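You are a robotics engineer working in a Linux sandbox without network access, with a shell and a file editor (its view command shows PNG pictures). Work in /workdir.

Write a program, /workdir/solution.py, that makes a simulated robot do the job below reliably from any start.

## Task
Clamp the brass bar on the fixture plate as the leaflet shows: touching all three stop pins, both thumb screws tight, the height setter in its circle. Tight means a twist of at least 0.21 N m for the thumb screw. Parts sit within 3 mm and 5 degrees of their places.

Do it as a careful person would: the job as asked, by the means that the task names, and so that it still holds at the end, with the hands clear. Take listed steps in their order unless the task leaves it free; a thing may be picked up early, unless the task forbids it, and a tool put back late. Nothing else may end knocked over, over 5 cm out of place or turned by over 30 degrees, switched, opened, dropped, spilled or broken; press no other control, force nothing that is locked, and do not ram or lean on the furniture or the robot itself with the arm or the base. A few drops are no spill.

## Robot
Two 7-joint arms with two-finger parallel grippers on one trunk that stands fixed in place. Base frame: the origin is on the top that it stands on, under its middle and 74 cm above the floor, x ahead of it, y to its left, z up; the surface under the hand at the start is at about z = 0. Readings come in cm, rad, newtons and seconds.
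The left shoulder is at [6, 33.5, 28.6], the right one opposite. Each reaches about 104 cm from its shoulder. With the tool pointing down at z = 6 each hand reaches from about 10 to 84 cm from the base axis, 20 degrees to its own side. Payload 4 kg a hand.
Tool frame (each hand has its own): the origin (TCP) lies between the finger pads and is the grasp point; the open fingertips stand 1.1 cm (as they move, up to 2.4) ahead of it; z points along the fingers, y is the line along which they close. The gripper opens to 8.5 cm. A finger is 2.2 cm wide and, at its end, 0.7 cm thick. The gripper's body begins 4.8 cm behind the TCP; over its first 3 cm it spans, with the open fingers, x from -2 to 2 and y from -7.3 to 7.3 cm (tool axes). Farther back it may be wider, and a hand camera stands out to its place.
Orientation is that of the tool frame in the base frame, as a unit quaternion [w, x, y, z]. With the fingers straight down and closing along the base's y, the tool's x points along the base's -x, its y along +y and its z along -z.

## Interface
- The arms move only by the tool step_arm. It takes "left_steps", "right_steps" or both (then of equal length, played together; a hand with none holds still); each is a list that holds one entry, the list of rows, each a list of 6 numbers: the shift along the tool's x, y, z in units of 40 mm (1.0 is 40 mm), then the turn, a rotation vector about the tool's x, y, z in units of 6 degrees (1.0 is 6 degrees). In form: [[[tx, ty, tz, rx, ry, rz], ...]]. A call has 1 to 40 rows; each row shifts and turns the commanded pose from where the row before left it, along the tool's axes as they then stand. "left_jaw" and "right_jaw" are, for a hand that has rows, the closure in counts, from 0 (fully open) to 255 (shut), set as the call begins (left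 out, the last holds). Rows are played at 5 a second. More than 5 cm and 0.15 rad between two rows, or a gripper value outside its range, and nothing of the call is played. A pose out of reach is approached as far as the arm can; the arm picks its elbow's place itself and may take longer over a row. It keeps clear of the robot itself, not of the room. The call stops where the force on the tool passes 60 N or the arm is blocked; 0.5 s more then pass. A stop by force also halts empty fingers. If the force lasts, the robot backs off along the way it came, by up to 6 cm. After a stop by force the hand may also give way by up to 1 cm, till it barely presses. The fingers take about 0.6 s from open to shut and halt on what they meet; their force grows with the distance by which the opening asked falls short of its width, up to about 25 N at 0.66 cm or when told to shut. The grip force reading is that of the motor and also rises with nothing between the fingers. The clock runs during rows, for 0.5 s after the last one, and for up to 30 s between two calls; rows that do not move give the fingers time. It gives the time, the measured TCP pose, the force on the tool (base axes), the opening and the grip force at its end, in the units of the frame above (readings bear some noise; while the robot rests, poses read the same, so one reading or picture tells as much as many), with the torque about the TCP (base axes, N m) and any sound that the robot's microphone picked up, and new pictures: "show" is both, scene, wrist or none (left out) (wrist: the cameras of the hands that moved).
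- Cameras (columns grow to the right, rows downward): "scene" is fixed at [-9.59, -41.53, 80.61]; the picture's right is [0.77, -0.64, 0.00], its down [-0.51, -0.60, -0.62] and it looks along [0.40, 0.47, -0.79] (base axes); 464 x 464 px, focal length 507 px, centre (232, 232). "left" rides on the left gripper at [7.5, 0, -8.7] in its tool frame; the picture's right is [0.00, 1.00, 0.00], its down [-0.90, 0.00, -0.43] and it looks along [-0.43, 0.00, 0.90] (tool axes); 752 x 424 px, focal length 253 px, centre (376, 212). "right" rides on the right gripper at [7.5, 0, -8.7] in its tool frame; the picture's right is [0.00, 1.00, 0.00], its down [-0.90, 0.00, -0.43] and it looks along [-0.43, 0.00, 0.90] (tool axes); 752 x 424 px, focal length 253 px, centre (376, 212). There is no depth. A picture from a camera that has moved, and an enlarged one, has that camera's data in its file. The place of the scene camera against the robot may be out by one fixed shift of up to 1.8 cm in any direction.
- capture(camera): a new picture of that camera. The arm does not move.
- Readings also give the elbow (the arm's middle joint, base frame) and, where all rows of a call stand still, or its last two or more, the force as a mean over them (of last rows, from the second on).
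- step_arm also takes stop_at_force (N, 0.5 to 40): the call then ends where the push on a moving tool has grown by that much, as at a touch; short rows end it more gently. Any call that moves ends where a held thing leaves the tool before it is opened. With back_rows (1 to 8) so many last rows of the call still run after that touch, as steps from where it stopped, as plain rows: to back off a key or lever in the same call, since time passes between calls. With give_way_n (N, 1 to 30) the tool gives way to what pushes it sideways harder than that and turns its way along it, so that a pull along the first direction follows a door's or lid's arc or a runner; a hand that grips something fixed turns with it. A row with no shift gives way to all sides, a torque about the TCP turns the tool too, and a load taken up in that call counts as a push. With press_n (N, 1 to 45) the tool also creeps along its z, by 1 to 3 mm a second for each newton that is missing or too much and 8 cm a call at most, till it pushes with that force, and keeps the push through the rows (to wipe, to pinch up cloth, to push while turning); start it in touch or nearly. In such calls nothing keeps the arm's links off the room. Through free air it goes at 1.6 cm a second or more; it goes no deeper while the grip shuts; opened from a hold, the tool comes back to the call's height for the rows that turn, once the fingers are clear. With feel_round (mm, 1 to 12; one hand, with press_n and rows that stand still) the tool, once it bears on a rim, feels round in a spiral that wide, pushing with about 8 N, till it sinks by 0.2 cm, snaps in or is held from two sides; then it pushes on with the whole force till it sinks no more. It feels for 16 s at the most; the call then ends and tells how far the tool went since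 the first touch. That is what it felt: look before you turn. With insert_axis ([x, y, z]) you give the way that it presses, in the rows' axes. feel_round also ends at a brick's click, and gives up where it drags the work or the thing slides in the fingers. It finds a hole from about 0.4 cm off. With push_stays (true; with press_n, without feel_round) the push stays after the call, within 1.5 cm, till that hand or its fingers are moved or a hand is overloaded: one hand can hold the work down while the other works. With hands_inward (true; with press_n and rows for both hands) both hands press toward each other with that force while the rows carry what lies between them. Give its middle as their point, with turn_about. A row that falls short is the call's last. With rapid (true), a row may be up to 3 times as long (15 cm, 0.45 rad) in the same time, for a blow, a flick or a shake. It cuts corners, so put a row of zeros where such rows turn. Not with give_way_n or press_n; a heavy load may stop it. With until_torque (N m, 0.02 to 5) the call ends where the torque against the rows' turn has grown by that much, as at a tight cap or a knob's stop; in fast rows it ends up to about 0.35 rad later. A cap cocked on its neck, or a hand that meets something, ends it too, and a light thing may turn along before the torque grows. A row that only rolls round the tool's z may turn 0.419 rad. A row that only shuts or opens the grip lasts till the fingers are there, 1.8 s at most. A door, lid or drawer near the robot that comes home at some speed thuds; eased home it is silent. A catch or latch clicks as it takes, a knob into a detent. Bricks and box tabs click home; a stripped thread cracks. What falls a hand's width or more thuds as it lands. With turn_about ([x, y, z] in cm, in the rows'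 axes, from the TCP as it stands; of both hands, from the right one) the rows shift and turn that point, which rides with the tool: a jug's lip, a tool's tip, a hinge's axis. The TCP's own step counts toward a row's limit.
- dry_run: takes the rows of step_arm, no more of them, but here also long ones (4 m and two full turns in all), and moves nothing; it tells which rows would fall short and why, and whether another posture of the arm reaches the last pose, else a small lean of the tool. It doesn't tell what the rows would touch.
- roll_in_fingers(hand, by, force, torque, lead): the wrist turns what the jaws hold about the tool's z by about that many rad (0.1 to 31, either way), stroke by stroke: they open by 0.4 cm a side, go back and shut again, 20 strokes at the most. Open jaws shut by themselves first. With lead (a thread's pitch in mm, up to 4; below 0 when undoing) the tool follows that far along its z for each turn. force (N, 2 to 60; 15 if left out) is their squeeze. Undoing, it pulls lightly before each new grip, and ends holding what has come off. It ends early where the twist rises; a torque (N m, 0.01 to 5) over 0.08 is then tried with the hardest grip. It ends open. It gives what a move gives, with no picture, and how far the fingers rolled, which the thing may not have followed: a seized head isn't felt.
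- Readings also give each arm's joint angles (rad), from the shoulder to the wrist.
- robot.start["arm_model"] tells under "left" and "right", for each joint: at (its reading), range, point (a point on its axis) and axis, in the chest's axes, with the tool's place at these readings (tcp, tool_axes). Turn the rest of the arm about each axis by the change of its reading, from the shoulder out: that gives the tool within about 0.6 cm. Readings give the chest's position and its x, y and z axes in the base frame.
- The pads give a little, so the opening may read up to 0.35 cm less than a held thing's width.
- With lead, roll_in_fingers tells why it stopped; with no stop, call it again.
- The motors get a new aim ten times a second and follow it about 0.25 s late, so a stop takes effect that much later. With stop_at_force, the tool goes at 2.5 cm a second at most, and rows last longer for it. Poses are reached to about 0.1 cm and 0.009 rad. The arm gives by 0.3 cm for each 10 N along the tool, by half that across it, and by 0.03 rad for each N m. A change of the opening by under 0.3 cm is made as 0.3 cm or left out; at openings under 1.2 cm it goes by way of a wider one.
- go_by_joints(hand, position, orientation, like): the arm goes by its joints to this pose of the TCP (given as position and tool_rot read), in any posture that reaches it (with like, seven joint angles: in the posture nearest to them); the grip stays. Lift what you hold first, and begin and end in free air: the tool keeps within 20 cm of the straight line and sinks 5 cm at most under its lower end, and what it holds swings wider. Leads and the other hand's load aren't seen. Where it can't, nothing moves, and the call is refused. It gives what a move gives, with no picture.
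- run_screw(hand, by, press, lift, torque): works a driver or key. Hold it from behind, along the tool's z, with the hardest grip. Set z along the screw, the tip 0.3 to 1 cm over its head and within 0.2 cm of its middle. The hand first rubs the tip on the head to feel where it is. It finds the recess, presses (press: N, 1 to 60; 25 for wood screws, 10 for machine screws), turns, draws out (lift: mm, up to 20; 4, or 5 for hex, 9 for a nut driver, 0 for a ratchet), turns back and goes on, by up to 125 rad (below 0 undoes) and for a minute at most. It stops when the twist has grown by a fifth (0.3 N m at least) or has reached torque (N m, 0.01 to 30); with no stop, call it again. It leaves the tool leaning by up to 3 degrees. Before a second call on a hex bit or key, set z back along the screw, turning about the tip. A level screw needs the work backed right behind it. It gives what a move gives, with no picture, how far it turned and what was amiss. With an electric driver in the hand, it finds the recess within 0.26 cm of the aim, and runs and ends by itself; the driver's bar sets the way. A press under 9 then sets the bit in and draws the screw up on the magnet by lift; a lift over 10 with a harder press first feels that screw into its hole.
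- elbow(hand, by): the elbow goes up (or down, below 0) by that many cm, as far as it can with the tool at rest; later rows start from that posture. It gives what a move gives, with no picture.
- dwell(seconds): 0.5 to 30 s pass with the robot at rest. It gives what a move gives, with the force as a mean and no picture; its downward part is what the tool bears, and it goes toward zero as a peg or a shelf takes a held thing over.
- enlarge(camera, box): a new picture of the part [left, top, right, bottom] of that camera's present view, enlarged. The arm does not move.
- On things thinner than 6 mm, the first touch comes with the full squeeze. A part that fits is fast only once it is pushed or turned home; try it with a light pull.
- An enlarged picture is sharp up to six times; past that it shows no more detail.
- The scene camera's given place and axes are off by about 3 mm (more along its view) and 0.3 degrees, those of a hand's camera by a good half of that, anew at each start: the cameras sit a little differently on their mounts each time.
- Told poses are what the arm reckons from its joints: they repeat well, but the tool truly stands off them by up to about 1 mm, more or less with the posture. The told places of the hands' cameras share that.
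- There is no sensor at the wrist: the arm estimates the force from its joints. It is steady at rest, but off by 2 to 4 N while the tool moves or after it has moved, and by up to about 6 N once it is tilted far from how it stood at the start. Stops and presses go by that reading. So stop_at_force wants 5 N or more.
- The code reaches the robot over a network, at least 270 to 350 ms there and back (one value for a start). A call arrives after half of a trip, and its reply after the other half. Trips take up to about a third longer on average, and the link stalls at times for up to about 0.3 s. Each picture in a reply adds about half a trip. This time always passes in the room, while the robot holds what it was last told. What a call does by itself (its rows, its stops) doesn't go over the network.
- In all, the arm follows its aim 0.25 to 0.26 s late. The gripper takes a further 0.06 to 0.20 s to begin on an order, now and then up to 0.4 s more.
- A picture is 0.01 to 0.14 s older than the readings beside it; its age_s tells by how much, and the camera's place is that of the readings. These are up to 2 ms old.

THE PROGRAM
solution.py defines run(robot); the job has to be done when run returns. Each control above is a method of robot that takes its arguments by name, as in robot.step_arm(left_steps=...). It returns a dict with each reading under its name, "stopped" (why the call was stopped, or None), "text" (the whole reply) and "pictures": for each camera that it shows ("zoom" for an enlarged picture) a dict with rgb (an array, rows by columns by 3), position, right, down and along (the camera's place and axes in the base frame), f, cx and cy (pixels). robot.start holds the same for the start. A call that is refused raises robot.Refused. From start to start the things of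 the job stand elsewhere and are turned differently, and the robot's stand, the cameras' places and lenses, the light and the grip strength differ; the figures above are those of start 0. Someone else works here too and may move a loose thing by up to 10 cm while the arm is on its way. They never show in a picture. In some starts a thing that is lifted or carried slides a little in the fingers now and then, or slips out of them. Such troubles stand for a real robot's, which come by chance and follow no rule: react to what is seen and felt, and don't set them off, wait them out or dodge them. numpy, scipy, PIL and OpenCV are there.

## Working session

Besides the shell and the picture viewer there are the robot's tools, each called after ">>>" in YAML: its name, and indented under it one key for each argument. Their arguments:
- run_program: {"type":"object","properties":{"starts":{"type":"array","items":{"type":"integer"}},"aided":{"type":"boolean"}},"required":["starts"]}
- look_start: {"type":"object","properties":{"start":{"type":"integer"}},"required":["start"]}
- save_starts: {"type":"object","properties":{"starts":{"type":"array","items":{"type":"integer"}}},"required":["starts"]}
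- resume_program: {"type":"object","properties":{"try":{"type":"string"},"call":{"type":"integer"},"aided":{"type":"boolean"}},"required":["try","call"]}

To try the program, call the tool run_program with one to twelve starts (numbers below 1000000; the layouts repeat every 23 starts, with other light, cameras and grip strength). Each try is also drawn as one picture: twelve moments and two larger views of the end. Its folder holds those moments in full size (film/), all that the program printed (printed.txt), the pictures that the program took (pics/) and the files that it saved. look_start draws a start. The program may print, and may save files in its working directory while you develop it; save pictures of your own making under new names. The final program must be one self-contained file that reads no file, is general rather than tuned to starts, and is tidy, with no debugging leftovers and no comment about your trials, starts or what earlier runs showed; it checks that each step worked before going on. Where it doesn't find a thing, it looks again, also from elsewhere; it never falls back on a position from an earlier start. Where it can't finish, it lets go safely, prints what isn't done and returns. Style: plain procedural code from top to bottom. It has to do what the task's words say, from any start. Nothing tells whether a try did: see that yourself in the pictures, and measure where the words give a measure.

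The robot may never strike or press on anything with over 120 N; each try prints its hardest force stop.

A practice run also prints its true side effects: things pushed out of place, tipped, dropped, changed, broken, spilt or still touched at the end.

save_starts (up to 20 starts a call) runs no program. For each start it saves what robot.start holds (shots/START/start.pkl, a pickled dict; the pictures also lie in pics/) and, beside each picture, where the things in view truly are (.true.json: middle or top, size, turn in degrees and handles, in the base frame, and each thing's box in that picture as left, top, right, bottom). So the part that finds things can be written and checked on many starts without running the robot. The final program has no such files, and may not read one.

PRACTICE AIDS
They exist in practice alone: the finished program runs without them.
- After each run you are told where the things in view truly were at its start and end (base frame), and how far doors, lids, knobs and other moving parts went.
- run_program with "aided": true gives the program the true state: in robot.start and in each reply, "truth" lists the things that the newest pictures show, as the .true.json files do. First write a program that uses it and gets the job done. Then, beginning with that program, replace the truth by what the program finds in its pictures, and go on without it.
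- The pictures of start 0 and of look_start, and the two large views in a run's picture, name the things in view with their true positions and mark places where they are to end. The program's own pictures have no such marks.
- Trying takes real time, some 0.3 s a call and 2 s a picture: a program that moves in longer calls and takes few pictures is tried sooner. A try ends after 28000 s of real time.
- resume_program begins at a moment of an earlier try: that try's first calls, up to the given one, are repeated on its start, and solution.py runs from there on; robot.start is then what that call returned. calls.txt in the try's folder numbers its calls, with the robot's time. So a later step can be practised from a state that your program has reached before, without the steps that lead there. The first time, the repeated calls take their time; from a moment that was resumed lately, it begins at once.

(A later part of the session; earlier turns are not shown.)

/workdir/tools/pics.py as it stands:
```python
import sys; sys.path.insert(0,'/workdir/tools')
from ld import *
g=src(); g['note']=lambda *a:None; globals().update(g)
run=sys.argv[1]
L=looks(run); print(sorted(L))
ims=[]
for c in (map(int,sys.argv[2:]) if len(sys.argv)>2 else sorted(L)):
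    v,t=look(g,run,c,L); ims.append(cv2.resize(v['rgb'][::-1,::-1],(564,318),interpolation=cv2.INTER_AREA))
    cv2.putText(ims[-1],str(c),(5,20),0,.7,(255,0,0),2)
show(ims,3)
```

>>> run_program:
  starts: [25,26,27,28,29,30,31,32,33,34,35,36]
  aided: true

```text
start 25: the program ran to its end; ended at 1039 s after 404 calls; force stops 0; side effects: none; picture: runs/021_start25/film.png
truly, at the start (base frame, cm): rest button middle [43.4, -0.7, 1.1], turned 74.0 degrees; stop pin middle [45.7, 20.0, 1.8], turned -165.0 degrees; rest button middle [40.7, 2.9, 1.1], turned -16.0 degrees; stop pin middle [20.8, 2.7, 1.8], turned 19.0 degrees; rest button middle [44.9, 23.3, 1.1], turned 23.0 degrees; stop pin middle [26.3, -15.1, 1.8], turned 33.0 degrees; brass bar middle [26.1, -45.7, 0.6], turned 14.0 degrees; heel post middle [41.8, 9.2, 2.1], turned -100.0 degrees; clamp strap middle [26.3, -34.2, 0.6], turned 42.0 degrees; heel post middle [37.1, 38.3, 2.1], turned 148.0 degrees; clamp strap middle [14.7, -9.9, 0.6], turned 136.0 degrees; height setter middle [55.9, -15.4, 1.0], turned 175.0 degrees; thumb screw middle [32.6, -21.8, 1.6], turned 146.0 degrees; thumb screw middle [38.2, -40.1, 1.6], turned 132.0 degrees; clamping leaflet middle [58.5, 10.0, 13.3], turned -90.0 degrees
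truly, at the end (base frame, cm): stop pin middle [34.2, -4.0, 2.3], turned 149.0 degrees; stop pin middle [34.2, 2.0, 2.3], turned 91.0 degrees; stop pin middle [29.5, 4.7, 2.3], turned 112.0 degrees; brass bar middle [31.1, -0.9, 3.6], turned -90.0 degrees; heel post middle [31.0, 10.0, 2.9], turned -85.0 degrees; clamp strap middle [31.0, 6.8, 4.8], turned 90.0 degrees; heel post middle [31.0, -12.0, 2.9], turned 13.0 degrees; clamp strap middle [31.0, -9.0, 4.8], turned -90.0 degrees; thumb screw middle [31.0, -8.6, 5.0], turned -115.0 degrees; thumb screw middle [11.6, -0.9, 1.1], turned 132.0 degrees; speed knob middle [39.5, 58.5, 0.9], turned -90.0 degrees; cover middle [29.0, 61.5, 0.8], turned -90.0 degrees; fan middle [39.5, 67.0, 1.4], turned -90.0 degrees
Not done: a screw is not fitted, nor are the parts after it.

start 26: the program ran to its end; ended at 1423 s after 493 calls; force stops 0; side effects: none; picture: runs/021_start26/film.png
truly, at the start (base frame, cm): rest button middle [42.8, 16.4, 1.1], turned -124.0 degrees; stop pin middle [20.3, 10.8, 1.8], turned 101.0 degrees; stop pin middle [42.9, 46.8, 1.8], turned -136.0 degrees; rest button middle [9.7, 26.3, 1.1], turned 60.0 degrees; stop pin middle [37.5, 25.4, 1.8], turned 146.0 degrees; brass bar middle [13.4, 9.3, 0.6], turned -78.0 degrees; heel post middle [21.5, 24.4, 2.1], turned 85.0 degrees; clamp strap middle [54.9, -16.1, 0.6], turned 0.0 degrees; heel post middle [42.4, 40.6, 2.1], turned -59.0 degrees; clamp strap middle [42.0, -12.2, 0.6], turned 174.0 degrees; height setter middle [16.2, -7.6, 1.0], turned -179.0 degrees; thumb screw middle [31.2, -12.8, 1.6], turned -64.0 degrees; thumb screw middle [14.7, -16.7, 1.6], turned -40.0 degrees; speed knob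 middle [39.5, 68.5, 0.9], turned -90.0 degrees; fan middle [39.5, 77.0, 1.4], turned -90.0 degrees; clamping leaflet middle [59.2, 11.8, 13.3], turned -90.0 degrees
truly, at the end (base frame, cm): stop pin middle [34.2, 12.0, 2.3], turned 45.0 degrees; stop pin middle [34.1, 6.0, 2.3], turned -121.0 degrees; stop pin middle [29.5, 14.7, 2.3], turned 45.0 degrees; brass bar middle [31.1, 9.1, 3.6], turned -90.0 degrees; heel post middle [31.0, 20.0, 2.9], turned 71.0 degrees; clamp strap middle [31.1, 16.9, 4.8], turned 91.0 degrees; heel post middle [31.0, -2.0, 2.9], turned -179.0 degrees; clamp strap middle [31.0, 1.0, 4.8], turned -89.0 degrees; height setter middle [30.9, 9.0, 5.2], turned -151.0 degrees; thumb screw middle [31.0, 1.4, 4.5], turned 15.0 degrees; thumb screw middle [31.0, 16.6, 4.5], turned -70.0 degrees; speed knob middle [39.5, 68.5, 0.9], turned -90.0 degrees; cover middle [29.0, 71.5, 0.8], turned -90.0 degrees; fan middle [39.5, 77.0, 1.4], turned -90.0 degrees
Not done: a thumb screw is not tight; a thumb screw is not tight; a thumb screw is not tight; a thumb screw is not tight.

start 27: the program ran to its end; ended at 1000 s after 430 calls; force stops 0; side effects: none; picture: runs/021_start27/film.png
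truly, at the start (base frame, cm): rest button middle [19.3, 9.5, 1.1], turned -41.0 degrees; stop pin middle [21.6, 27.9, 1.8], turned -57.0 degrees; rest button middle [46.4, 18.3, 1.1], turned 72.0 degrees; stop pin middle [22.0, 40.0, 1.8], turned 97.0 degrees; rest button middle [47.0, 24.0, 1.1], turned -78.0 degrees; stop pin middle [26.4, 15.6, 1.8], turned 169.0 degrees; brass bar middle [16.7, -26.9, 0.6], turned 91.0 degrees; heel post middle [33.1, 18.8, 3.1], turned -61.0 degrees; clamp strap middle [44.3, 5.9, 0.6], turned 72.0 degrees; heel post middle [21.5, 23.7, 2.1], turned 21.0 degrees; clamp strap middle [40.4, -44.1, 0.6], turned 117.0 degrees; height setter middle [41.3, -24.8, 1.0], turned 116.0 degrees; thumb screw middle [23.0, -41.7, 1.6], turned -73.0 degrees; thumb screw middle [40.4, -13.0, 1.1], turned 13.0 degrees; clamping leaflet middle [59.6, -4.6, 13.3], turned -91.0 degrees; speed knob middle [39.5, 58.5, 0.9], turned -90.0 degrees
truly, at the end (base frame, cm): stop pin middle [34.2, 2.0, 2.3], turned -148.0 degrees; stop pin middle [29.5, 4.7, 2.3], turned 45.0 degrees; stop pin middle [34.2, -4.0, 2.3], turned 180.0 degrees; brass bar middle [31.1, -0.9, 3.6], turned 90.0 degrees; heel post middle [31.0, 10.0, 2.9], turned -60.0 degrees; clamp strap middle [31.0, -9.0, 4.8], turned -90.0 degrees; heel post middle [31.0, -12.0, 2.9], turned -55.0 degrees; clamp strap middle [31.0, 6.9, 4.8], turned 90.0 degrees; height setter middle [41.3, -24.8, 1.0], turned 116.0 degrees; thumb screw middle [23.0, -41.7, 1.6], turned -73.0 degrees; thumb screw middle [31.0, -8.6, 5.0], turned 74.0 degrees; speed knob middle [39.5, 58.5, 0.9], turned -90.0 degrees; cover middle [29.0, 61.5, 0.8], turned -90.0 degrees; fan middle [39.5, 67.0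, 1.4], turned -90.0 degrees
Not done: a screw is not fitted, nor are the parts after it.

start 28: the program ran to its end; ended at 1424 s after 537 calls; force stops 0; side effects: none; picture: runs/021_start28/film.png
truly, at the start (base frame, cm): rest button middle [26.7, 43.2, 1.1], turned -134.0 degrees; stop pin middle [25.0, 47.1, 1.8], turned -137.0 degrees; rest button middle [18.9, 16.0, 1.1], turned -128.0 degrees; stop pin middle [40.3, 44.5, 0.6], turned 0.0 degrees; rest button middle [44.8, 34.6, 1.1], turned 24.0 degrees; stop pin middle [45.3, 27.8, 1.8], turned 50.0 degrees; brass bar middle [42.4, -35.8, 0.6], turned -164.0 degrees; heel post middle [43.8, 19.3, 2.1], turned 67.0 degrees; clamp strap middle [51.6, -21.6, 0.6], turned 162.0 degrees; heel post middle [43.7, 15.3, 2.1], turned 58.0 degrees; clamp strap middle [31.8, -12.6, 0.6], turned -91.0 degrees; height setter middle [25.8, -24.5, 1.0], turned -40.0 degrees; thumb screw middle [16.1, -26.9, 1.6], turned 79.0 degrees; thumb screw middle [42.7, 9.3, 1.6], turned -39.0 degrees; clamping leaflet middle [59.0, 11.8, 13.3], turned -88.0 degrees
truly, at the end (base frame, cm): stop pin middle [34.1, 6.0, 2.3], turned -123.0 degrees; stop pin middle [29.5, 14.7, 2.3], turned 123.0 degrees; stop pin middle [34.2, 12.0, 2.3], turned 4.0 degrees; brass bar middle [31.1, 9.1, 3.6], turned -90.0 degrees; heel post middle [31.0, -2.0, 2.9], turned 114.0 degrees; clamp strap middle [31.1, 16.8, 4.8], turned 90.0 degrees; heel post middle [31.0, 20.0, 2.9], turned 72.0 degrees; clamp strap middle [30.9, 1.1, 4.8], turned -88.0 degrees; height setter middle [25.8, -24.5, 1.0], turned -40.0 degrees; thumb screw middle [31.0, 1.4, 5.0], turned 164.0 degrees; thumb screw middle [12.3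, 3.6, 1.1], turned -122.0 degrees; speed knob middle [39.5, 68.5, 0.9], turned -90.0 degrees; cover middle [29.0, 71.5, 0.8], turned -90.0 degrees; fan middle [39.5, 77.0, 1.4], turned -90.0 degrees
Not done: a screw is not fitted, nor are the parts after it.

start 29: the program ran to its end; ended at 303 s after 101 calls; force stops 0; side effects: fixture rest is still touched; picture: runs/021_start29/film.png
truly, at the start (base frame, cm): rest button middle [16.0, 5.3, 1.1], turned 169.0 degrees; stop pin middle [48.3, 23.4, 1.8], turned 90.0 degrees; rest button middle [28.3, 36.4, 1.1], turned -40.0 degrees; stop pin middle [57.2, 23.1, 1.8], turned -28.0 degrees; rest button middle [15.9, 29.3, 1.1], turned -114.0 degrees; stop pin middle [41.7, 17.8, 1.8], turned 61.0 degrees; brass bar middle [29.5, -22.7, 0.6], turned -89.0 degrees; heel post middle [34.4, 35.8, 2.1], turned 55.0 degrees; clamp strap middle [38.3, -25.6, 0.6], turned -112.0 degrees; heel post middle [12.7, 21.2, 2.1], turned -166.0 degrees; clamp strap middle [17.1, -4.3, 0.6], turned 147.0 degrees; thumb screw middle [5.3, -18.2, 1.6], turned -7.0 degrees; thumb screw middle [40.2, -42.3, 1.6], turned -171.0 degrees; clamping leaflet middle [56.1, -6.5, 13.3], turned -92.0 degrees
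truly, at the end (base frame, cm): 
Not done: a button is not fitted, nor are the parts after it.

start 30: the program ran to its end; ended at 1093 s after 505 calls; force stops 0; side effects: none; picture: runs/021_start30/film.png
truly, at the start (base frame, cm): rest button middle [45.7, 16.4, 1.1], turned 110.0 degrees; stop pin middle [5.1, 9.4, 1.8], turned 60.0 degrees; rest button middle [14.7, 9.8, 1.1], turned 143.0 degrees; stop pin middle [21.8, 8.5, 0.6], turned -66.0 degrees; rest button middle [20.4, -0.6, 1.1], turned -111.0 degrees; stop pin middle [50.0, 25.9, 1.8], turned 167.0 degrees; brass bar middle [30.1, -52.8, 0.6], turned -3.0 degrees; heel post middle [33.6, 4.5, 2.1], turned 36.0 degrees; clamp strap middle [27.4, -29.2, 0.6], turned -17.0 degrees; heel post middle [12.3, 19.3, 2.1], turned 116.0 degrees; clamp strap middle [44.8, -31.5, 0.6], turned 59.0 degrees; thumb screw middle [47.8, -44.6, 1.6], turned -37.0 degrees; thumb screw middle [37.6, -35.8, 1.6], turned -95.0 degrees; clamping leaflet middle [61.5, -10.2, 13.3], turned -86.0 degrees
truly, at the end (base frame, cm): stop pin middle [34.2, -14.0, 2.3], turned 45.0 degrees; stop pin middle [29.5, -5.3, 2.3], turned 126.0 degrees; stop pin middle [34.2, -8.0, 2.3], turned 166.0 degrees; brass bar middle [31.1, -10.9, 3.6], turned 90.0 degrees; heel post middle [31.0, -22.0, 2.9], turned 5.0 degrees; clamp strap middle [31.0, -3.2, 4.8], turned 90.0 degrees; heel post middle [31.0, 0.0, 2.9], turned 87.0 degrees; clamp strap middle [31.0, -19.0, 4.8], turned -90.0 degrees; height setter middle [14.3, -36.3, 1.0], turned -40.0 degrees; thumb screw middle [31.0, -18.6, 5.0], turned 78.0 degrees; thumb screw middle [44.1, -39.8, 1.1], turned 125.0 degrees; cover middle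 [29.0, 51.5, 0.8], turned -90.0 degrees; speed knob middle [39.5, 48.5, 0.9], turned -90.0 degrees; fan middle [39.5, 57.0, 1.4], turned -90.0 degrees
Not done: a screw is not fitted, nor are the parts after it.

start 31: the program ran to its end; ended at 243 s after 81 calls; force stops 0; side effects: none; picture: runs/021_start31/film.png
truly, at the start (base frame, cm): rest button middle [9.4, 17.7, 1.1], turned -45.0 degrees; stop pin middle [10.1, 9.8, 1.8], turned -126.0 degrees; rest button middle [13.7, -2.0, 1.1], turned -177.0 degrees; stop pin middle [47.1, 15.1, 1.8], turned 150.0 degrees; rest button middle [19.0, -12.1, 1.1], turned 119.0 degrees; brass bar middle [22.7, -46.3, 0.6], turned -79.0 degrees; heel post middle [49.2, 0.9, 2.1], turned 155.0 degrees; clamp strap middle [48.3, -49.9, 0.6], turned -82.0 degrees; heel post middle [49.2, 10.7, 2.1], turned -30.0 degrees; clamp strap middle [42.3, -24.6, 0.6], turned -122.0 degrees; height setter middle [12.3, -10.1, 1.0], turned 112.0 degrees; thumb screw middle [17.1, -33.1, 1.6], turned -73.0 degrees; thumb screw middle [32.4, -32.4, 1.6], turned 13.0 degrees; clamping leaflet middle [62.2, -16.3, 13.3], turned -91.0 degrees
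truly, at the end (base frame, cm): rest button middle [32.3, -7.8, 1.9], turned -95.0 degrees; stop pin middle [10.1, 9.8, 1.8], turned -126.0 degrees; rest button middle [7.2, -9.1, 1.1], turned 97.0 degrees; rest button middle [19.0, -12.1, 1.1], turned 119.0 degrees; stop pin middle [16.6, 24.6, 1.8], turned 172.0 degrees; brass bar middle [22.7, -46.3, 0.6], turned -79.0 degrees; heel post middle [49.2, 0.9, 2.1], turned 155.0 degrees; clamp strap middle [48.3, -49.9, 0.6], turned -82.0 degrees; heel post middle [49.2, 10.7, 2.1], turned -30.0 degrees; clamp strap middle [42.3, -24.6, 0.6], turned -122.0 degrees; height setter middle [12.3, -10.1, 1.0], turned 112.0 degrees; thumb screw middle [17.1, -33.1, 1.6], turned -73.0 degrees; thumb screw middle [32.4, -32.4, 1.6], turned 13.0 degrees; cover middle [29.0, 51.5, 0.8], turned -90.0 degrees; speed knob middle [39.5, 48.5, 0.9], turned -90.0 degrees; fan middle [39.5, 57.0, 1.4], turned -90.0 degrees
Not done: a button is not fitted, nor are the parts after it.

start 32: the program ran to its end; ended at 902 s after 383 calls; force stops 0; side effects: none; picture: runs/021_start32/film.png
truly, at the start (base frame, cm): rest button middle [27.5, 5.3, 1.1], turned -118.0 degrees; stop pin middle [41.6, 15.3, 1.8], turned 89.0 degrees; rest button middle [37.5, -10.0, 1.1], turned -62.0 degrees; stop pin middle [34.0, 1.9, 1.8], turned -130.0 degrees; rest button middle [31.4, -18.8, 1.1], turned 168.0 degrees; stop pin middle [9.2, -19.2, 1.8], turned 48.0 degrees; brass bar middle [17.7, -30.8, 0.6], turned -172.0 degrees; heel post middle [24.2, -14.0, 2.9], turned 40.0 degrees; clamp strap middle [-4.4, -42.6, 0.6], turned -86.0 degrees; clamp strap middle [34.9, -24.5, 0.6], turned -19.0 degrees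; height setter middle [33.5, -50.6, 1.0], turned 30.0 degrees; thumb screw middle [8.6, -13.6, 1.6], turned 5.0 degrees; thumb screw middle [21.7, -53.6, 1.6], turned -46.0 degrees; clamping leaflet middle [52.0, -9.5, 13.3], turned -93.0 degrees
truly, at the end (base frame, cm): rest button middle [21.0, -14.5, 1.9], turned -148.0 degrees; stop pin middle [24.1, -14.0, 2.3], turned 103.0 degrees; rest button middle [22.3, -7.8, 1.9], turned -87.0 degrees; stop pin middle [24.1, -8.0, 2.3], turned 170.0 degrees; rest button middle [19.7, -7.8, 1.9], turned 93.0 degrees; stop pin middle [19.5, -5.4, 2.3], turned 100.0 degrees; brass bar middle [21.1, -10.9, 3.6], turned 90.0 degrees; heel post middle [21.0, 0.0, 2.9], turned 85.0 degrees; clamp strap middle [21.0, -3.1, 4.8], turned 90.0 degrees; heel post middle [21.0, -22.0, 2.9], turned 173.0 degrees; clamp strap middle [21.1, -19.0, 4.8], turned -92.0 degrees; height setter middle [33.5, -50.6, 1.0], turned 30.0 degrees; thumb screw middle [8.6, -13.6, 1.6], turned 5.0 degrees; thumb screw middle [21.0, -18.6, 5.0], turned 120.0 degrees
Not done: a screw is not fitted, nor are the parts after it.

start 33: the program ran to its end; ended at 1219 s after 512 calls; force stops 0; side effects: none; picture: runs/021_start33/film.png
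truly, at the start (base frame, cm): rest button middle [12.5, 15.3, 1.1], turned 157.0 degrees; stop pin middle [39.8, 13.2, 0.6], turned -103.0 degrees; rest button middle [26.7, 43.2, 1.1], turned 30.0 degrees; stop pin middle [40.8, 21.8, 1.8], turned -28.0 degrees; rest button middle [20.3, 2.4, 1.1], turned -159.0 degrees; stop pin middle [44.7, 17.0, 0.6], turned 115.0 degrees; brass bar middle [19.6, -23.0, 0.6], turned -151.0 degrees; heel post middle [32.6, 50.6, 2.1], turned -82.0 degrees; clamp strap middle [17.3, -4.8, 0.6], turned -32.0 degrees; heel post middle [20.4, 18.6, 2.1], turned -2.0 degrees; clamp strap middle [34.1, -32.5, 0.6], turned -156.0 degrees; height setter middle [29.8, -16.7, 1.0], turned 126.0 degrees; thumb screw middle [39.8, -3.4, 1.6], turned -124.0 degrees; thumb screw middle [44.6, -16.5, 1.6], turned -104.0 degrees; clamping leaflet middle [56.7, 11.7, 13.3], turned -91.0 degrees
truly, at the end (base frame, cm): stop pin middle [34.2, 6.0, 2.3], turned 47.0 degrees; stop pin middle [34.2, 12.0, 2.3], turned 15.0 degrees; stop pin middle [29.5, 14.7, 2.3], turned -90.0 degrees; brass bar middle [31.1, 9.1, 3.6], turned -90.0 degrees; heel post middle [31.0, -2.0, 2.9], turned 126.0 degrees; clamp strap middle [31.0, 1.0, 4.8], turned -92.0 degrees; heel post middle [31.0, 20.0, 2.9], turned -17.0 degrees; clamp strap middle [31.0, 16.8, 4.8], turned 90.0 degrees; height setter middle [29.8, -16.7, 1.0], turned 126.0 degrees; thumb screw middle [39.8, -3.4, 1.6], turned -124.0 degrees; thumb screw middle [31.0, 1.4, 5.0], turned 171.0 degrees; speed knob middle [39.5, 68.5, 0.9], turned -90.0 degrees; cover middle [29.0, 71.5, 0.8], turned -90.0 degrees; fan middle [39.5, 77.0, 1.4], turned -90.0 degrees
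Not done: a screw is not fitted, nor are the parts after it.

start 34: the program ran to its end; ended at 643 s after 272 calls; force stops 0; side effects: none; picture: runs/021_start34/film.png
truly, at the start (base frame, cm): rest button middle [38.8, 7.1, 1.1], turned -26.0 degrees; stop pin middle [43.1, 14.1, 1.8], turned 75.0 degrees; rest button middle [3.4, 19.8, 1.1], turned 127.0 degrees; stop pin middle [39.7, 28.0, 1.8], turned 179.0 degrees; rest button middle [14.6, 14.0, 1.1], turned -124.0 degrees; stop pin middle [15.0, 5.9, 1.8], turned -86.0 degrees; brass bar middle [12.6, -22.4, 0.6], turned -97.0 degrees; heel post middle [25.0, 14.8, 2.1], turned 158.0 degrees; clamp strap middle [41.6, -45.0, 0.6], turned -122.0 degrees; heel post middle [10.2, -2.8, 2.1], turned -26.0 degrees; clamp strap middle [41.6, -2.3, 0.6], turned -78.0 degrees; height setter middle [38.1, -25.8, 1.0], turned -92.0 degrees; thumb screw middle [15.6, -36.2, 1.6], turned -159.0 degrees; thumb screw middle [21.5, -27.5, 1.6], turned -102.0 degrees; clamping leaflet middle [56.8, -8.7, 13.3], turned -88.0 degrees
truly, at the end (base frame, cm): rest button middle [27.3, 2.2, 1.9], turned -42.0 degrees; stop pin middle [29.1, -4.0, 2.3], turned 61.0 degrees; rest button middle [26.0, -4.5, 1.9], turned 84.0 degrees; stop pin middle [24.5, 4.6, 2.3], turned 88.0 degrees; rest button middle [24.7, 2.2, 1.9], turned -124.0 degrees; stop pin middle [29.1, 2.0, 2.3], turned -27.0 degrees; brass bar middle [11.8, -13.5, 0.6], turned -95.0 degrees; heel post middle [26.0, -12.0, 2.9], turned 158.0 degrees; clamp strap middle [41.6, -45.0, 0.6], turned -122.0 degrees; heel post middle [26.0, 10.0, 2.9], turned 34.0 degrees; clamp strap middle [41.6, -2.3, 0.6], turned -78.0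 degrees; height setter middle [38.1, -25.8, 1.0], turned -92.0 degrees; thumb screw middle [15.6, -36.2, 1.6], turned -159.0 degrees; thumb screw middle [21.5, -27.5, 1.6], turned -102.0 degrees; speed knob middle [34.5, 58.5, 0.9], turned -90.0 degrees; cover middle [24.0, 61.5, 0.8], turned -90.0 degrees
Not done: a bar is not fitted, nor are the parts after it.

start 35: the program ran to its end; ended at 1123 s after 425 calls; force stops 0; side effects: none; picture: runs/021_start35/film.png
truly, at the start (base frame, cm): rest button middle [15.4, 24.1, 1.1], turned 26.0 degrees; stop pin middle [17.9, 39.4, 1.8], turned 19.0 degrees; rest button middle [27.8, 44.5, 1.1], turned 82.0 degrees; stop pin middle [39.4, 24.9, 1.8], turned 130.0 degrees; rest button middle [19.4, 14.5, 2.3], turned -52.0 degrees; stop pin middle [38.2, 49.1, 1.8], turned 105.0 degrees; brass bar middle [22.2, -8.2, 0.6], turned -10.0 degrees; heel post middle [17.4, 29.9, 2.1], turned -84.0 degrees; clamp strap middle [44.7, 4.0, 0.6], turned -7.0 degrees; heel post middle [30.5, 24.0, 2.1], turned 72.0 degrees; clamp strap middle [19.8, 13.4, 0.6], turned 111.0 degrees; height setter middle [40.9, -9.8, 1.0], turned -121.0 degrees; thumb screw middle [12.7, -14.6, 1.6], turned 71.0 degrees; thumb screw middle [38.7, -35.8, 1.6], turned -60.0 degrees; speed knob middle [39.5, 68.5, 0.9], turned -90.0 degrees; clamping leaflet middle [62.0, 17.6, 13.3], turned -92.0 degrees
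truly, at the end (base frame, cm): stop pin middle [29.5, 14.7, 2.3], turned -23.0 degrees; stop pin middle [34.1, 6.0, 2.3], turned 145.0 degrees; stop pin middle [34.2, 12.0, 2.3], turned 105.0 degrees; brass bar middle [31.1, 9.1, 3.6], turned -90.0 degrees; heel post middle [31.0, -2.0, 2.9], turned -54.0 degrees; clamp strap middle [30.9, 16.9, 4.8], turned 90.0 degrees; heel post middle [31.0, 20.0, 2.9], turned 73.0 degrees; clamp strap middle [30.9, 1.1, 4.8], turned -89.0 degrees; height setter middle [40.9, -9.8, 1.0], turned -121.0 degrees; thumb screw middle [11.4, 3.1, 1.1], turned -134.0 degrees; thumb screw middle [31.0, 1.4, 5.0], turned -149.0 degrees; speed knob middle [39.5, 68.5, 0.9], turned -90.0 degrees; cover middle [29.0, 71.5, 0.8], turned -90.0 degrees; fan middle [39.5, 77.0, 1.4], turned -90.0 degrees
Not done: a screw is not fitted, nor are the parts after it.

start 36: the program ran to its end; ended at 599 s after 245 calls; force stops 0; side effects: none; picture: runs/021_start36/film.png
truly, at the start (base frame, cm): rest button middle [40.6, -0.6, 1.1], turned -40.0 degrees; stop pin middle [17.2, 6.5, 1.8], turned -94.0 degrees; rest button middle [29.7, 30.9, 1.1], turned 136.0 degrees; stop pin middle [43.8, 3.8, 1.8], turned 66.0 degrees; rest button middle [16.6, 11.8, 1.1], turned 106.0 degrees; stop pin middle [44.7, 20.9, 1.8], turned 15.0 degrees; brass bar middle [47.8, -39.5, 0.6], turned 21.0 degrees; heel post middle [35.1, 9.2, 0.9], turned 30.0 degrees; clamp strap middle [11.8, -10.3, 0.6], turned 68.0 degrees; heel post middle [39.6, -9.7, 2.1], turned -81.0 degrees; clamp strap middle [22.8, -48.2, 0.6], turned -164.0 degrees; height setter middle [38.2, -28.3, 1.0], turned 40.0 degrees; thumb screw middle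 [22.5, -25.2, 1.6], turned 125.0 degrees; thumb screw middle [5.6, -21.1, 1.6], turned 138.0 degrees; clamping leaflet middle [57.7, -6.9, 13.3], turned -89.0 degrees
truly, at the end (base frame, cm): rest button middle [27.3, -2.8, 1.9], turned -26.0 degrees; stop pin middle [29.1, -3.0, 2.3], turned -94.0 degrees; rest button middle [26.0, -9.5, 1.9], turned 121.0 degrees; stop pin middle [29.1, -9.0, 2.3], turned 81.0 degrees; rest button middle [24.7, -2.8, 1.9], turned 78.0 degrees; stop pin middle [24.5, -0.4, 2.3], turned -75.0 degrees; brass bar middle [47.8, -39.5, 0.6], turned 21.0 degrees; heel post middle [40.8, -4.9, 0.9], turned 1.0 degrees; clamp strap middle [11.8, -10.3, 0.6], turned 68.0 degrees; heel post middle [26.0, 5.0, 2.9], turned -111.0 degrees; clamp strap middle [22.8, -48.2, 0.6], turned -164.0 degrees; height setter middle [38.2, -28.3, 1.0], turned 40.0 degrees; thumb screw middle [22.5, -25.2, 1.6], turned 125.0 degrees; thumb screw middle [5.6, -21.1, 1.6], turned 138.0 degrees; speed knob middle [34.5, 53.5, 0.9], turned -90.0 degrees; cover middle [24.0, 56.5, 0.8], turned -90.0 degrees
Not done: a post is not fitted, nor are the parts after it.
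```

```bash
cd /workdir
cat > tools/lg.sh <<'EOF'
#!/bin/bash
# lg.sh RUN FROM TO
awk -v a=${2:-0} -v b=${3:-9999} '($1>=a && $1<=b) || $1 !~ /^[0-9]+$/' /workdir/runs/$1/log.txt | grep -vE ' shift | push | drag ' | sed -E 's/ +/ /g; s/the force on the tool changed by as much as was asked.*/touch/' | cut -c1-${W:-200}
EOF
chmod +x tools/lg.sh; tools/lg.sh 021_start29 33; echo; tools/lg.sh 021_start31 51
```

```text
 35 128.3 inspect button (15.94,5.33,1.10 t0 y0) kept (15.85,5.39,1.10 t0 y0) 0.61 best (15.85,5.39,1.10 t0 y0) 0.61 TRUE [16.0, 5.3, 1.1] t0 y169
 35 128.3 move button right (15.85,5.39,3.75 t180 y165) (32.31,2.22,4.51 t180 y135) True False
 38 135.7 take button True 1.60 [-0.02 -0.00 0.06]
 41 139.9 aim button [-0.04 0.05 0.07] [-0.02 -1.93 -0.00] 0.48 TRUE [32.4, 2.1, 8.3] t1 y139
 43 143.2 aim button [-0.01 -0.01 0.04] [0.04 1.17 0.00] 0.41 TRUE [32.4, 2.3, 3.8] t2 y139
 46 146.3 stopped step_arm stopped in row 8 (right hand): touch
 46 149.1 lower -0.05 [-0.10 -0.40 2.40] 1.60
 49 152.5 seated button [-0.00 0.01 0.01] 0.00 0.38 TRUE [32.3, 2.2, 1.9] t0 y139
 49 152.5 step button
 52 158.7 inspect button (28.27,36.35,1.10 t180 y-180) kept (28.24,36.48,1.10 t180 y-180) 0.39 best (28.24,36.48,1.10 t180 y180) 0.43 TRUE [28.3, 36.4, 1.1] t180 y-40
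 52 158.7 move button right (28.49,36.22,2.90 t165 y135) (14.35,9.09,2.90 t165 y-165) False False
 55 166.6 take button True 1.60 [-0.02 0.02 0.00]
 57 168.8 stopped go_by_joints stopped (right hand): the held thing left the tool; the commanded pose is now the measured one
 57 171.1 forget button (28.24,36.48,1.10 t180 y-180)
 57 171.1 look round [25.44 31.08 0.00]
 61 179.0 tries button [[(15.94,29.32,1.10 t0 y0) 0.55] [(25.34,33.09,1.10 t180 y180) 0.38]]
 61 179.0 tries screw []
 64 189.4 inspect button (15.91,29.27,1.10 t0 y0) kept (16.08,29.30,1.10 t0 y0) 0.58 best (16.07,29.30,1.10 t0 y0) 0.58 TRUE [15.9, 29.3, 1.1] t0 y-114
 64 189.4 move button right (16.39,29.48,3.95 t165 y30) (14.09,9.35,3.95 t165 y75) False False
 67 197.2 take button True 1.55 [0.06 -0.04 -0.06]
 68 197.2 stopped step_arm stopped in row 5 (right hand): the held thing left the tool; the commanded pose is now the measured one
 68 198.8 forget button (16.08,29.30,1.10 t0 y0)
 68 198.8 look round [16.47 29.46 0.00]
 72 207.7 tries button [[(12.92,32.88,0.80 t90 y164) 0.21] [(25.59,33.35,0.80 t90 y83) 0.17]]
 72 207.7 tries screw []
 75 217.7 inspect button (25.34,33.09,1.10 t180 y180) kept (25.37,32.85,1.10 t180 y180) 0.34 best (25.36,32.85,1.10 t180 y180) 0.34 TRUE [25.4, 33.1, 1.1] t180 y-42
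 75 217.7 move button right (25.37,32.85,2.70 t180 y-75) (14.00,9.00,2.70 t180 y-15) False False
 78 225.5 take button True 1.55 [-0.03 0.01 -0.10]
 82 237.6 lower -0.07 [1.30 0.30 1.50] 1.55
 87 246.2 inspect button (12.92,32.88,0.80 t90 y164) kept (13.10,32.82,0.80 t90 y166) 0.25 best (13.44,32.74,1.10 t180 y180) 0.41
 87 246.2 move button right (14.19,32.74,2.92 t150 y-0) (51.00,33.25,2.92 t150 y-90) False False
 90 254.5 take button True 1.60 [-0.00 -0.03 0.02]
 93 262.0 forget button (13.44,32.74,1.10 t180 y180)
 93 262.0 look round [50.99 33.18 0.00]
 99 279.0 tries button [[(51.36,42.84,0.75 t76 y37) 0.08]]
 99 279.0 tries screw []
cpu 51

 52 157.6 take button True 1.57 [0.02 0.02 0.16]
 56 165.5 stopped step_arm stopped in row 8 (right hand): touch
 56 168.4 lower 0.16 [-0.70 -0.40 0.10] 1.57
 61 175.4 inspect button (15.00,1.00,1.10 t0 y-135) kept (14.89,1.00,1.10 t0 y-135) 0.58 best (14.88,1.00,1.10 t0 y-0) 0.57 TRUE [15.0, 1.0, 1.1] t0 y-30
 61 175.4 move button right (14.89,1.00,3.75 t180 y45) (32.32,-7.96,4.59 t180 y-15) True False
 64 183.1 take button True 1.57 [0.13 -0.03 0.08]
 67 187.9 aim button [0.05 -0.08 0.08] [-0.00 -1.08 0.00] 0.43 TRUE [32.4, -8.0, 8.2] t0 y-92
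 69 191.1 aim button [-0.00 -0.00 0.06] [0.01 2.96 -0.00] 0.45 TRUE [32.3, -7.8, 3.8] t1 y-93
 72 194.0 stopped step_arm stopped in row 6 (right hand): touch
 72 196.1 lower 0.39 [-1.00 1.70 -1.00] 1.57
 75 199.4 seated button [0.01 0.00 0.05] 0.00 0.37 TRUE [32.3, -7.8, 1.9] t0 y-95
 75 199.4 step button
 78 204.5 inspect button (6.61,-9.08,0.75 t76 y-163) kept (6.73,-9.15,0.75 t76 y-163) 0.29 best (6.95,-9.09,1.10 t180 y180) 0.45 TRUE [7.2, -9.1, 1.1] t180 y97
cpu 65
```

View /workdir/runs/021_start29/film.png

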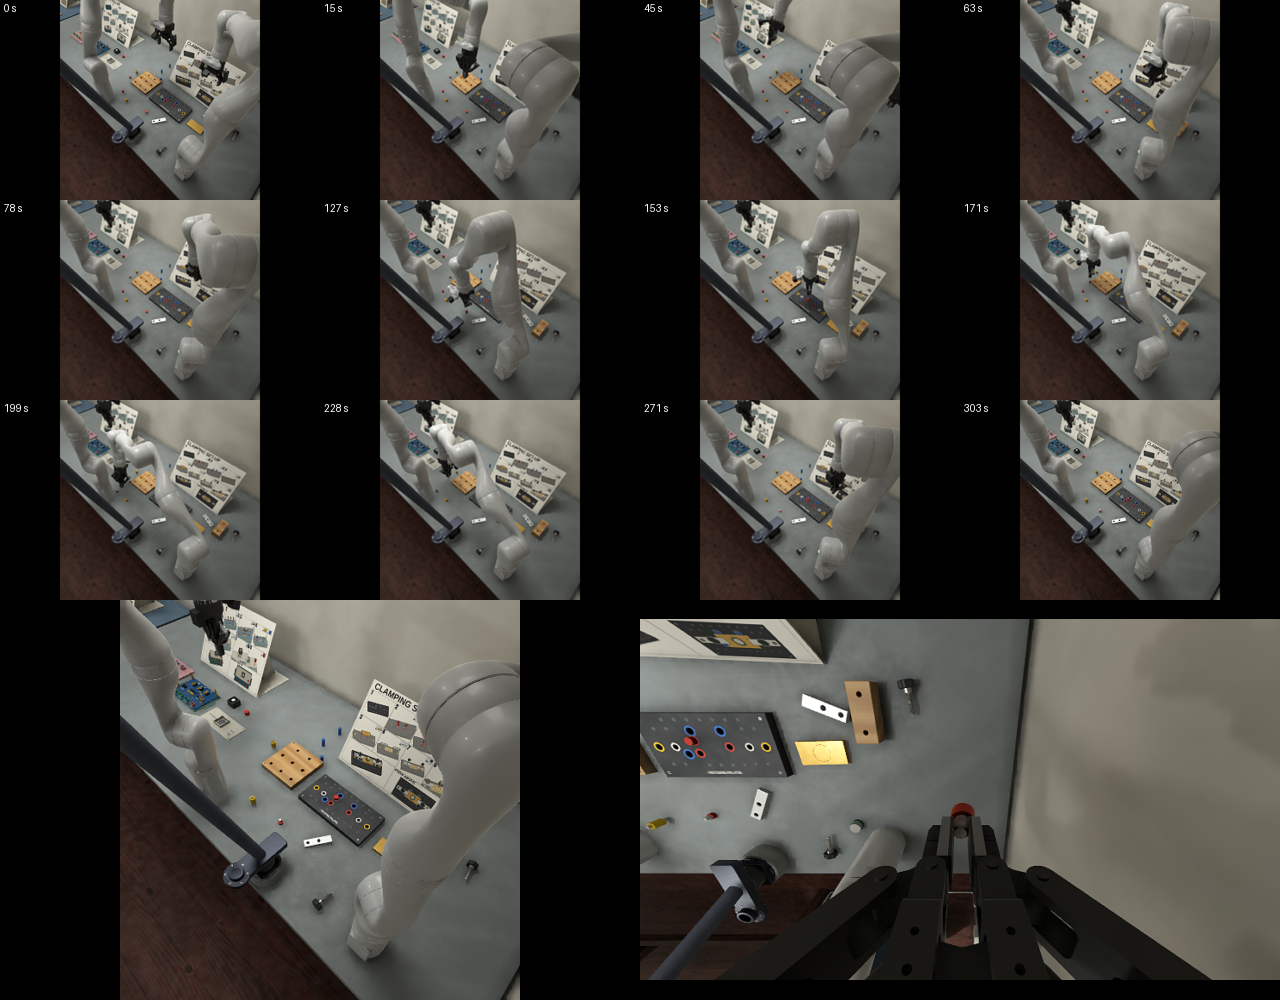

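```bash
cd /workdir && for s in 25 27 28 30 32 33 35; do echo "== $s"; n=$(grep 'step screw' runs/021_start$s/log.txt | tail -1 | awk '{print $1}'); W=170 tools/lg.sh 021_start$s $n | grep -vE 'take|lower|stopped' | awk '{k=$3; if(k==p && k=="inspect"){c++; if(c>2)next} else c=0; p=k; print}' | tail -14; done
```

```text
== 25
 304 709.7 aim screw [-0.02 -0.08 0.10] [-0.12 -1.88 0.13] 0.49 TRUE [31.0, -8.6, 5.0] t0 y-77
 307 712.7 aim screw [0.15 -0.01 -0.05] [-0.25 4.07 0.28] 0.51 TRUE [31.0, -8.6, 5.0] t0 y-77
 310 733.5 feel None
 313 735.9 aim screw [-0.12 -0.03 0.01] [-0.06 1.20 0.06] 0.50 TRUE [31.0, -8.6, 5.0] t0 y-84
 316 756.5 feel None
 319 758.9 aim screw [-0.05 -0.00 -0.08] [0.07 1.95 -0.09] 0.54 TRUE [31.0, -8.6, 5.0] t0 y-86
 324 784.0 REFUSED go_by_joints it found no way there; nothing moved
 333 807.2 inspect screw (12.60,-1.00,1.55 t90 y-180) kept (12.53,-1.03,1.55 t90 y-180) 0.04 best (12.76,-1.05,1.13 t76 y-180) 0.05 TRUE [11.6, -0.9, 1.1] t76 y132
 333 807.2 forget screw (12.60,-1.00,1.55 t90 y-180)
 333 807.2 look round [12.60 -1.00 1.55]
 337 821.0 tries screw [[(11.35,-0.99,1.13 t76 y-178) 0.27]]
 370 919.1 tries screw [[(11.49,-1.08,1.13 t76 y-177) 0.32] [(56.63,-10.97,1.55 t90 y65) 0.09]]
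 402 1021.7 tries screw [[(11.49,-0.88,1.13 t76 y-179) 0.34] [(56.75,-10.92,1.55 t90 y64) 0.10]]
cpu 48
== 27
 364 787.4 seated screw [0.03 -0.01 -0.13] 0.00 0.26 TRUE [31.0, -8.6, 5.0] t0 y74
 364 787.4 step screw
 396 880.5 tries screw [[(23.06,-41.92,1.55 t90 y-73) 0.27]]
 428 982.0 tries screw [[(23.00,-41.93,1.55 t90 y-75) 0.27]]
cpu 45
== 28
 466 1185.8 move screw right (15.84,3.67,2.71 t130 y-135) (31.08,2.39,8.63 t140 y90) True False
 472 1205.3 aim screw [0.28 -0.03 -0.29] [0.55 11.04 -0.68] 0.47 TRUE [31.0, 1.4, 5.0] t0 y-154
 475 1208.5 aim screw [0.00 0.01 -0.03] [-0.05 1.54 0.06] 0.45 TRUE [31.0, 1.4, 5.0] t0 y-154
 478 1229.4 feel None
 481 1232.1 aim screw [-0.02 -0.02 0.04] [0.16 -0.54 -0.20] 0.41 TRUE [31.0, 1.4, 5.0] t0 y-156
 484 1252.7 feel None
 487 1255.1 aim screw [-0.09 -0.00 0.03] [-0.08 -0.38 0.10] 0.42 TRUE [31.0, 1.4, 5.0] t0 y-157
 490 1275.7 feel None
 499 1297.7 inspect screw (12.60,3.00,1.55 t90 y-180) kept (12.49,3.02,1.55 t90 y175) 0.02 best (12.70,3.80,1.55 t90 y156) 0.03 TRUE [12.3, 3.6, 1.1] t76 y-122
 499 1297.7 forget screw (12.60,3.00,1.55 t90 y-180)
 499 1297.7 look round [12.60 3.00 1.55]
 503 1311.4 tries screw [[(12.22,3.55,1.13 t76 y135) 0.20]]
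 535 1406.7 tries screw [[(12.35,3.60,1.13 t76 y140) 0.36]]
cpu 65
== 30
 418 828.5 inspect screw (40.88,-40.45,1.13 t76 y-139) kept (40.91,-40.38,1.13 t76 y-139) 0.05 best (41.34,-40.58,1.13 t76 y-130) 0.06 TRUE [44.2, -39.7, 1.1] t76 y-139
 418 828.5 forget screw (40.88,-40.45,1.13 t76 y-139)
 418 828.5 look round [40.88 -40.45 1.13]
 422 837.9 tries screw [[(44.16,-40.05,1.13 t76 y-30) 0.23] [(35.71,-22.63,1.13 t76 y92) 0.11] [(27.99,-27.54,1.13 t76 y-106) 0.08] [(32.21,-22.54,1.13 t76 y81) 0.11]]
 425 850.9 inspect screw (44.16,-40.05,1.13 t76 y-30) kept (44.08,-39.99,1.13 t76 y-30) 0.13 best (44.30,-39.61,1.13 t76 y-20) 0.15 TRUE [44.2, -39.7, 1.1] t76 y-139
 428 858.9 inspect screw (44.30,-39.61,1.13 t76 y-20) kept (44.40,-39.74,1.13 t76 y-23) 0.14 best (44.69,-39.78,1.55 t90 y-21) 0.16 TRUE [44.2, -39.7, 1.1] t76 y-139
 428 858.9 move screw right (45.37,-39.93,2.70 t180 y-6) (12.53,7.18,2.70 t180 y152) False True
 435 871.5 inspect screw (44.40,-39.74,1.13 t76 y-23) kept (44.23,-39.80,1.13 t76 y-23) 0.06 best (44.50,-39.73,1.55 t90 y-11) 0.08 TRUE [44.1, -39.8, 1.1] t76 y125
 435 871.5 forget screw (44.40,-39.74,1.13 t76 y-23)
 435 871.5 look round [44.40 -39.74 1.13]
 439 880.2 tries screw [[(28.81,-22.87,1.13 t76 y81) 0.12] [(37.27,-22.99,1.55 t90 y73) 0.12] [(42.18,-42.76,1.13 t76 y-101) 0.17] [(34.67,-44.57,1.55 t90 y88) 0.20]]
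 471 975.5 tries screw [[(44.04,-40.10,1.13 t76 y-13) 0.26]]
 503 1076.0 tries screw [[(44.05,-40.19,1.13 t76 y-12) 0.23]]
cpu 60
== 32
 375 846.5 seated screw [-0.00 -0.00 -0.22] 0.00 0.31 TRUE [21.0, -18.6, 5.0] t0 y120
 375 846.5 step screw
 380 862.0 inspect screw (8.67,-13.33,1.55 t90 y10) kept (8.71,-13.43,1.55 t90 y5) 0.15 best (8.70,-13.43,1.55 t90 y5) 0.15 TRUE [8.6, -13.6, 1.6] t90 y5
cpu 73
== 33
 446 1006.4 seated screw [0.01 -0.00 -0.00] 0.00 0.23 TRUE [31.0, 1.4, 5.0] t0 y171
 446 1006.4 step screw
 478 1100.0 tries screw [[(39.84,-3.40,1.13 t76 y-123) 0.15]]
 510 1201.5 tries screw [[(39.84,-3.40,1.13 t76 y-123) 0.15]]
cpu 56
== 35
 326 798.5 aim screw [-0.09 -0.02 0.10] [0.09 -1.59 -0.10] 0.48 TRUE [31.0, 1.4, 5.0] t0 y-87
 329 801.7 aim screw [0.12 -0.00 -0.03] [0.08 3.64 -0.09] 0.51 TRUE [31.0, 1.4, 5.0] t0 y-87
 332 822.4 feel None
 335 824.9 aim screw [-0.16 0.01 -0.08] [0.11 2.40 -0.15] 0.47 TRUE [31.0, 1.4, 5.0] t0 y-92
 338 845.7 feel None
 341 848.1 aim screw [0.09 0.00 -0.13] [0.18 4.45 -0.28] 0.41 TRUE [31.0, 1.4, 5.0] t0 y-123
 346 867.6 REFUSED go_by_joints it found no way there; nothing moved
 355 891.1 inspect screw (12.60,3.00,1.55 t90 y-180) kept (12.66,2.98,1.55 t90 y179) 0.02 best (12.64,3.15,1.13 t76 y-179) 0.05 TRUE [11.4, 3.1, 1.1] t76 y-134
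 355 891.1 forget screw (12.60,3.00,1.55 t90 y-180)
 355 891.1 look round [12.60 3.00 1.55]
 359 905.0 tries screw [[(11.41,3.36,1.13 t76 y173) 0.29]]
 391 1001.9 tries screw [[(11.40,2.81,1.13 t76 y-175) 0.34]]
 423 1105.7 tries screw [[(11.40,2.83,1.13 t76 y-175) 0.35]]
cpu 51
```

```bash
cd /workdir && awk '$1>=296 && $1<=312' runs/021_start25/log.txt | sed -E 's/ +/ /g' | cut -c1-150; python3 tools/pics.py 021_start25 304 307 313 >/dev/null; cp view/a.png view/b.png; python3 tools/pics.py 021_start35 326 329 341 > /dev/null; python3 -c "
import cv2,numpy as np
cv2.imwrite('view/a.png',np.vstack([cv2.imread('view/b.png'),cv2.imread('view/a.png')]))"
```

```text
 296 687.6 inspect screw (12.60,-1.00,1.55 t90 y-180) kept (12.79,-0.91,1.55 t90 y-179) 0.22 best (12.79,-0.91,1.55 t90 y-179) 0.23 TRUE [12.8, -0.8, 
 296 687.6 move screw right (16.17,-0.87,2.87 t140 y-179) (31.38,-9.88,8.39 t130 y-75) True False
 299 695.1 take screw True 3.08 [0.03 -0.02 0.17]
 301 697.4 REFUSED go_by_joints it found no way there; nothing moved
 304 709.7 aim screw [-0.02 -0.08 0.10] [-0.12 -1.88 0.13] 0.49 TRUE [31.0, -8.6, 5.0] t0 y-77
 304 709.7 shift strap [0.06 0.02 0.00] 0.39
 305 709.7 stopped step_arm stopped in row 3 (right hand): the force on the tool changed by as much as was asked; the commanded pose now l
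 307 712.7 aim screw [0.15 -0.01 -0.05] [-0.25 4.07 0.28] 0.51 TRUE [31.0, -8.6, 5.0] t0 y-77
 307 712.7 shift strap [0.02 0.08 0.00] 0.39
 309 714.3 stopped step_arm stopped in row 4 (right hand): the force on the tool changed by as much as was asked; the commanded pose now l
 309 715.9 lower 6.08 [1.40 0.20 -1.00] 3.08
 310 733.5 feel None
 311 733.5 stopped step_arm stopped in row 3 (right hand): the force on the tool changed by as much as was asked; the commanded pose now l
```

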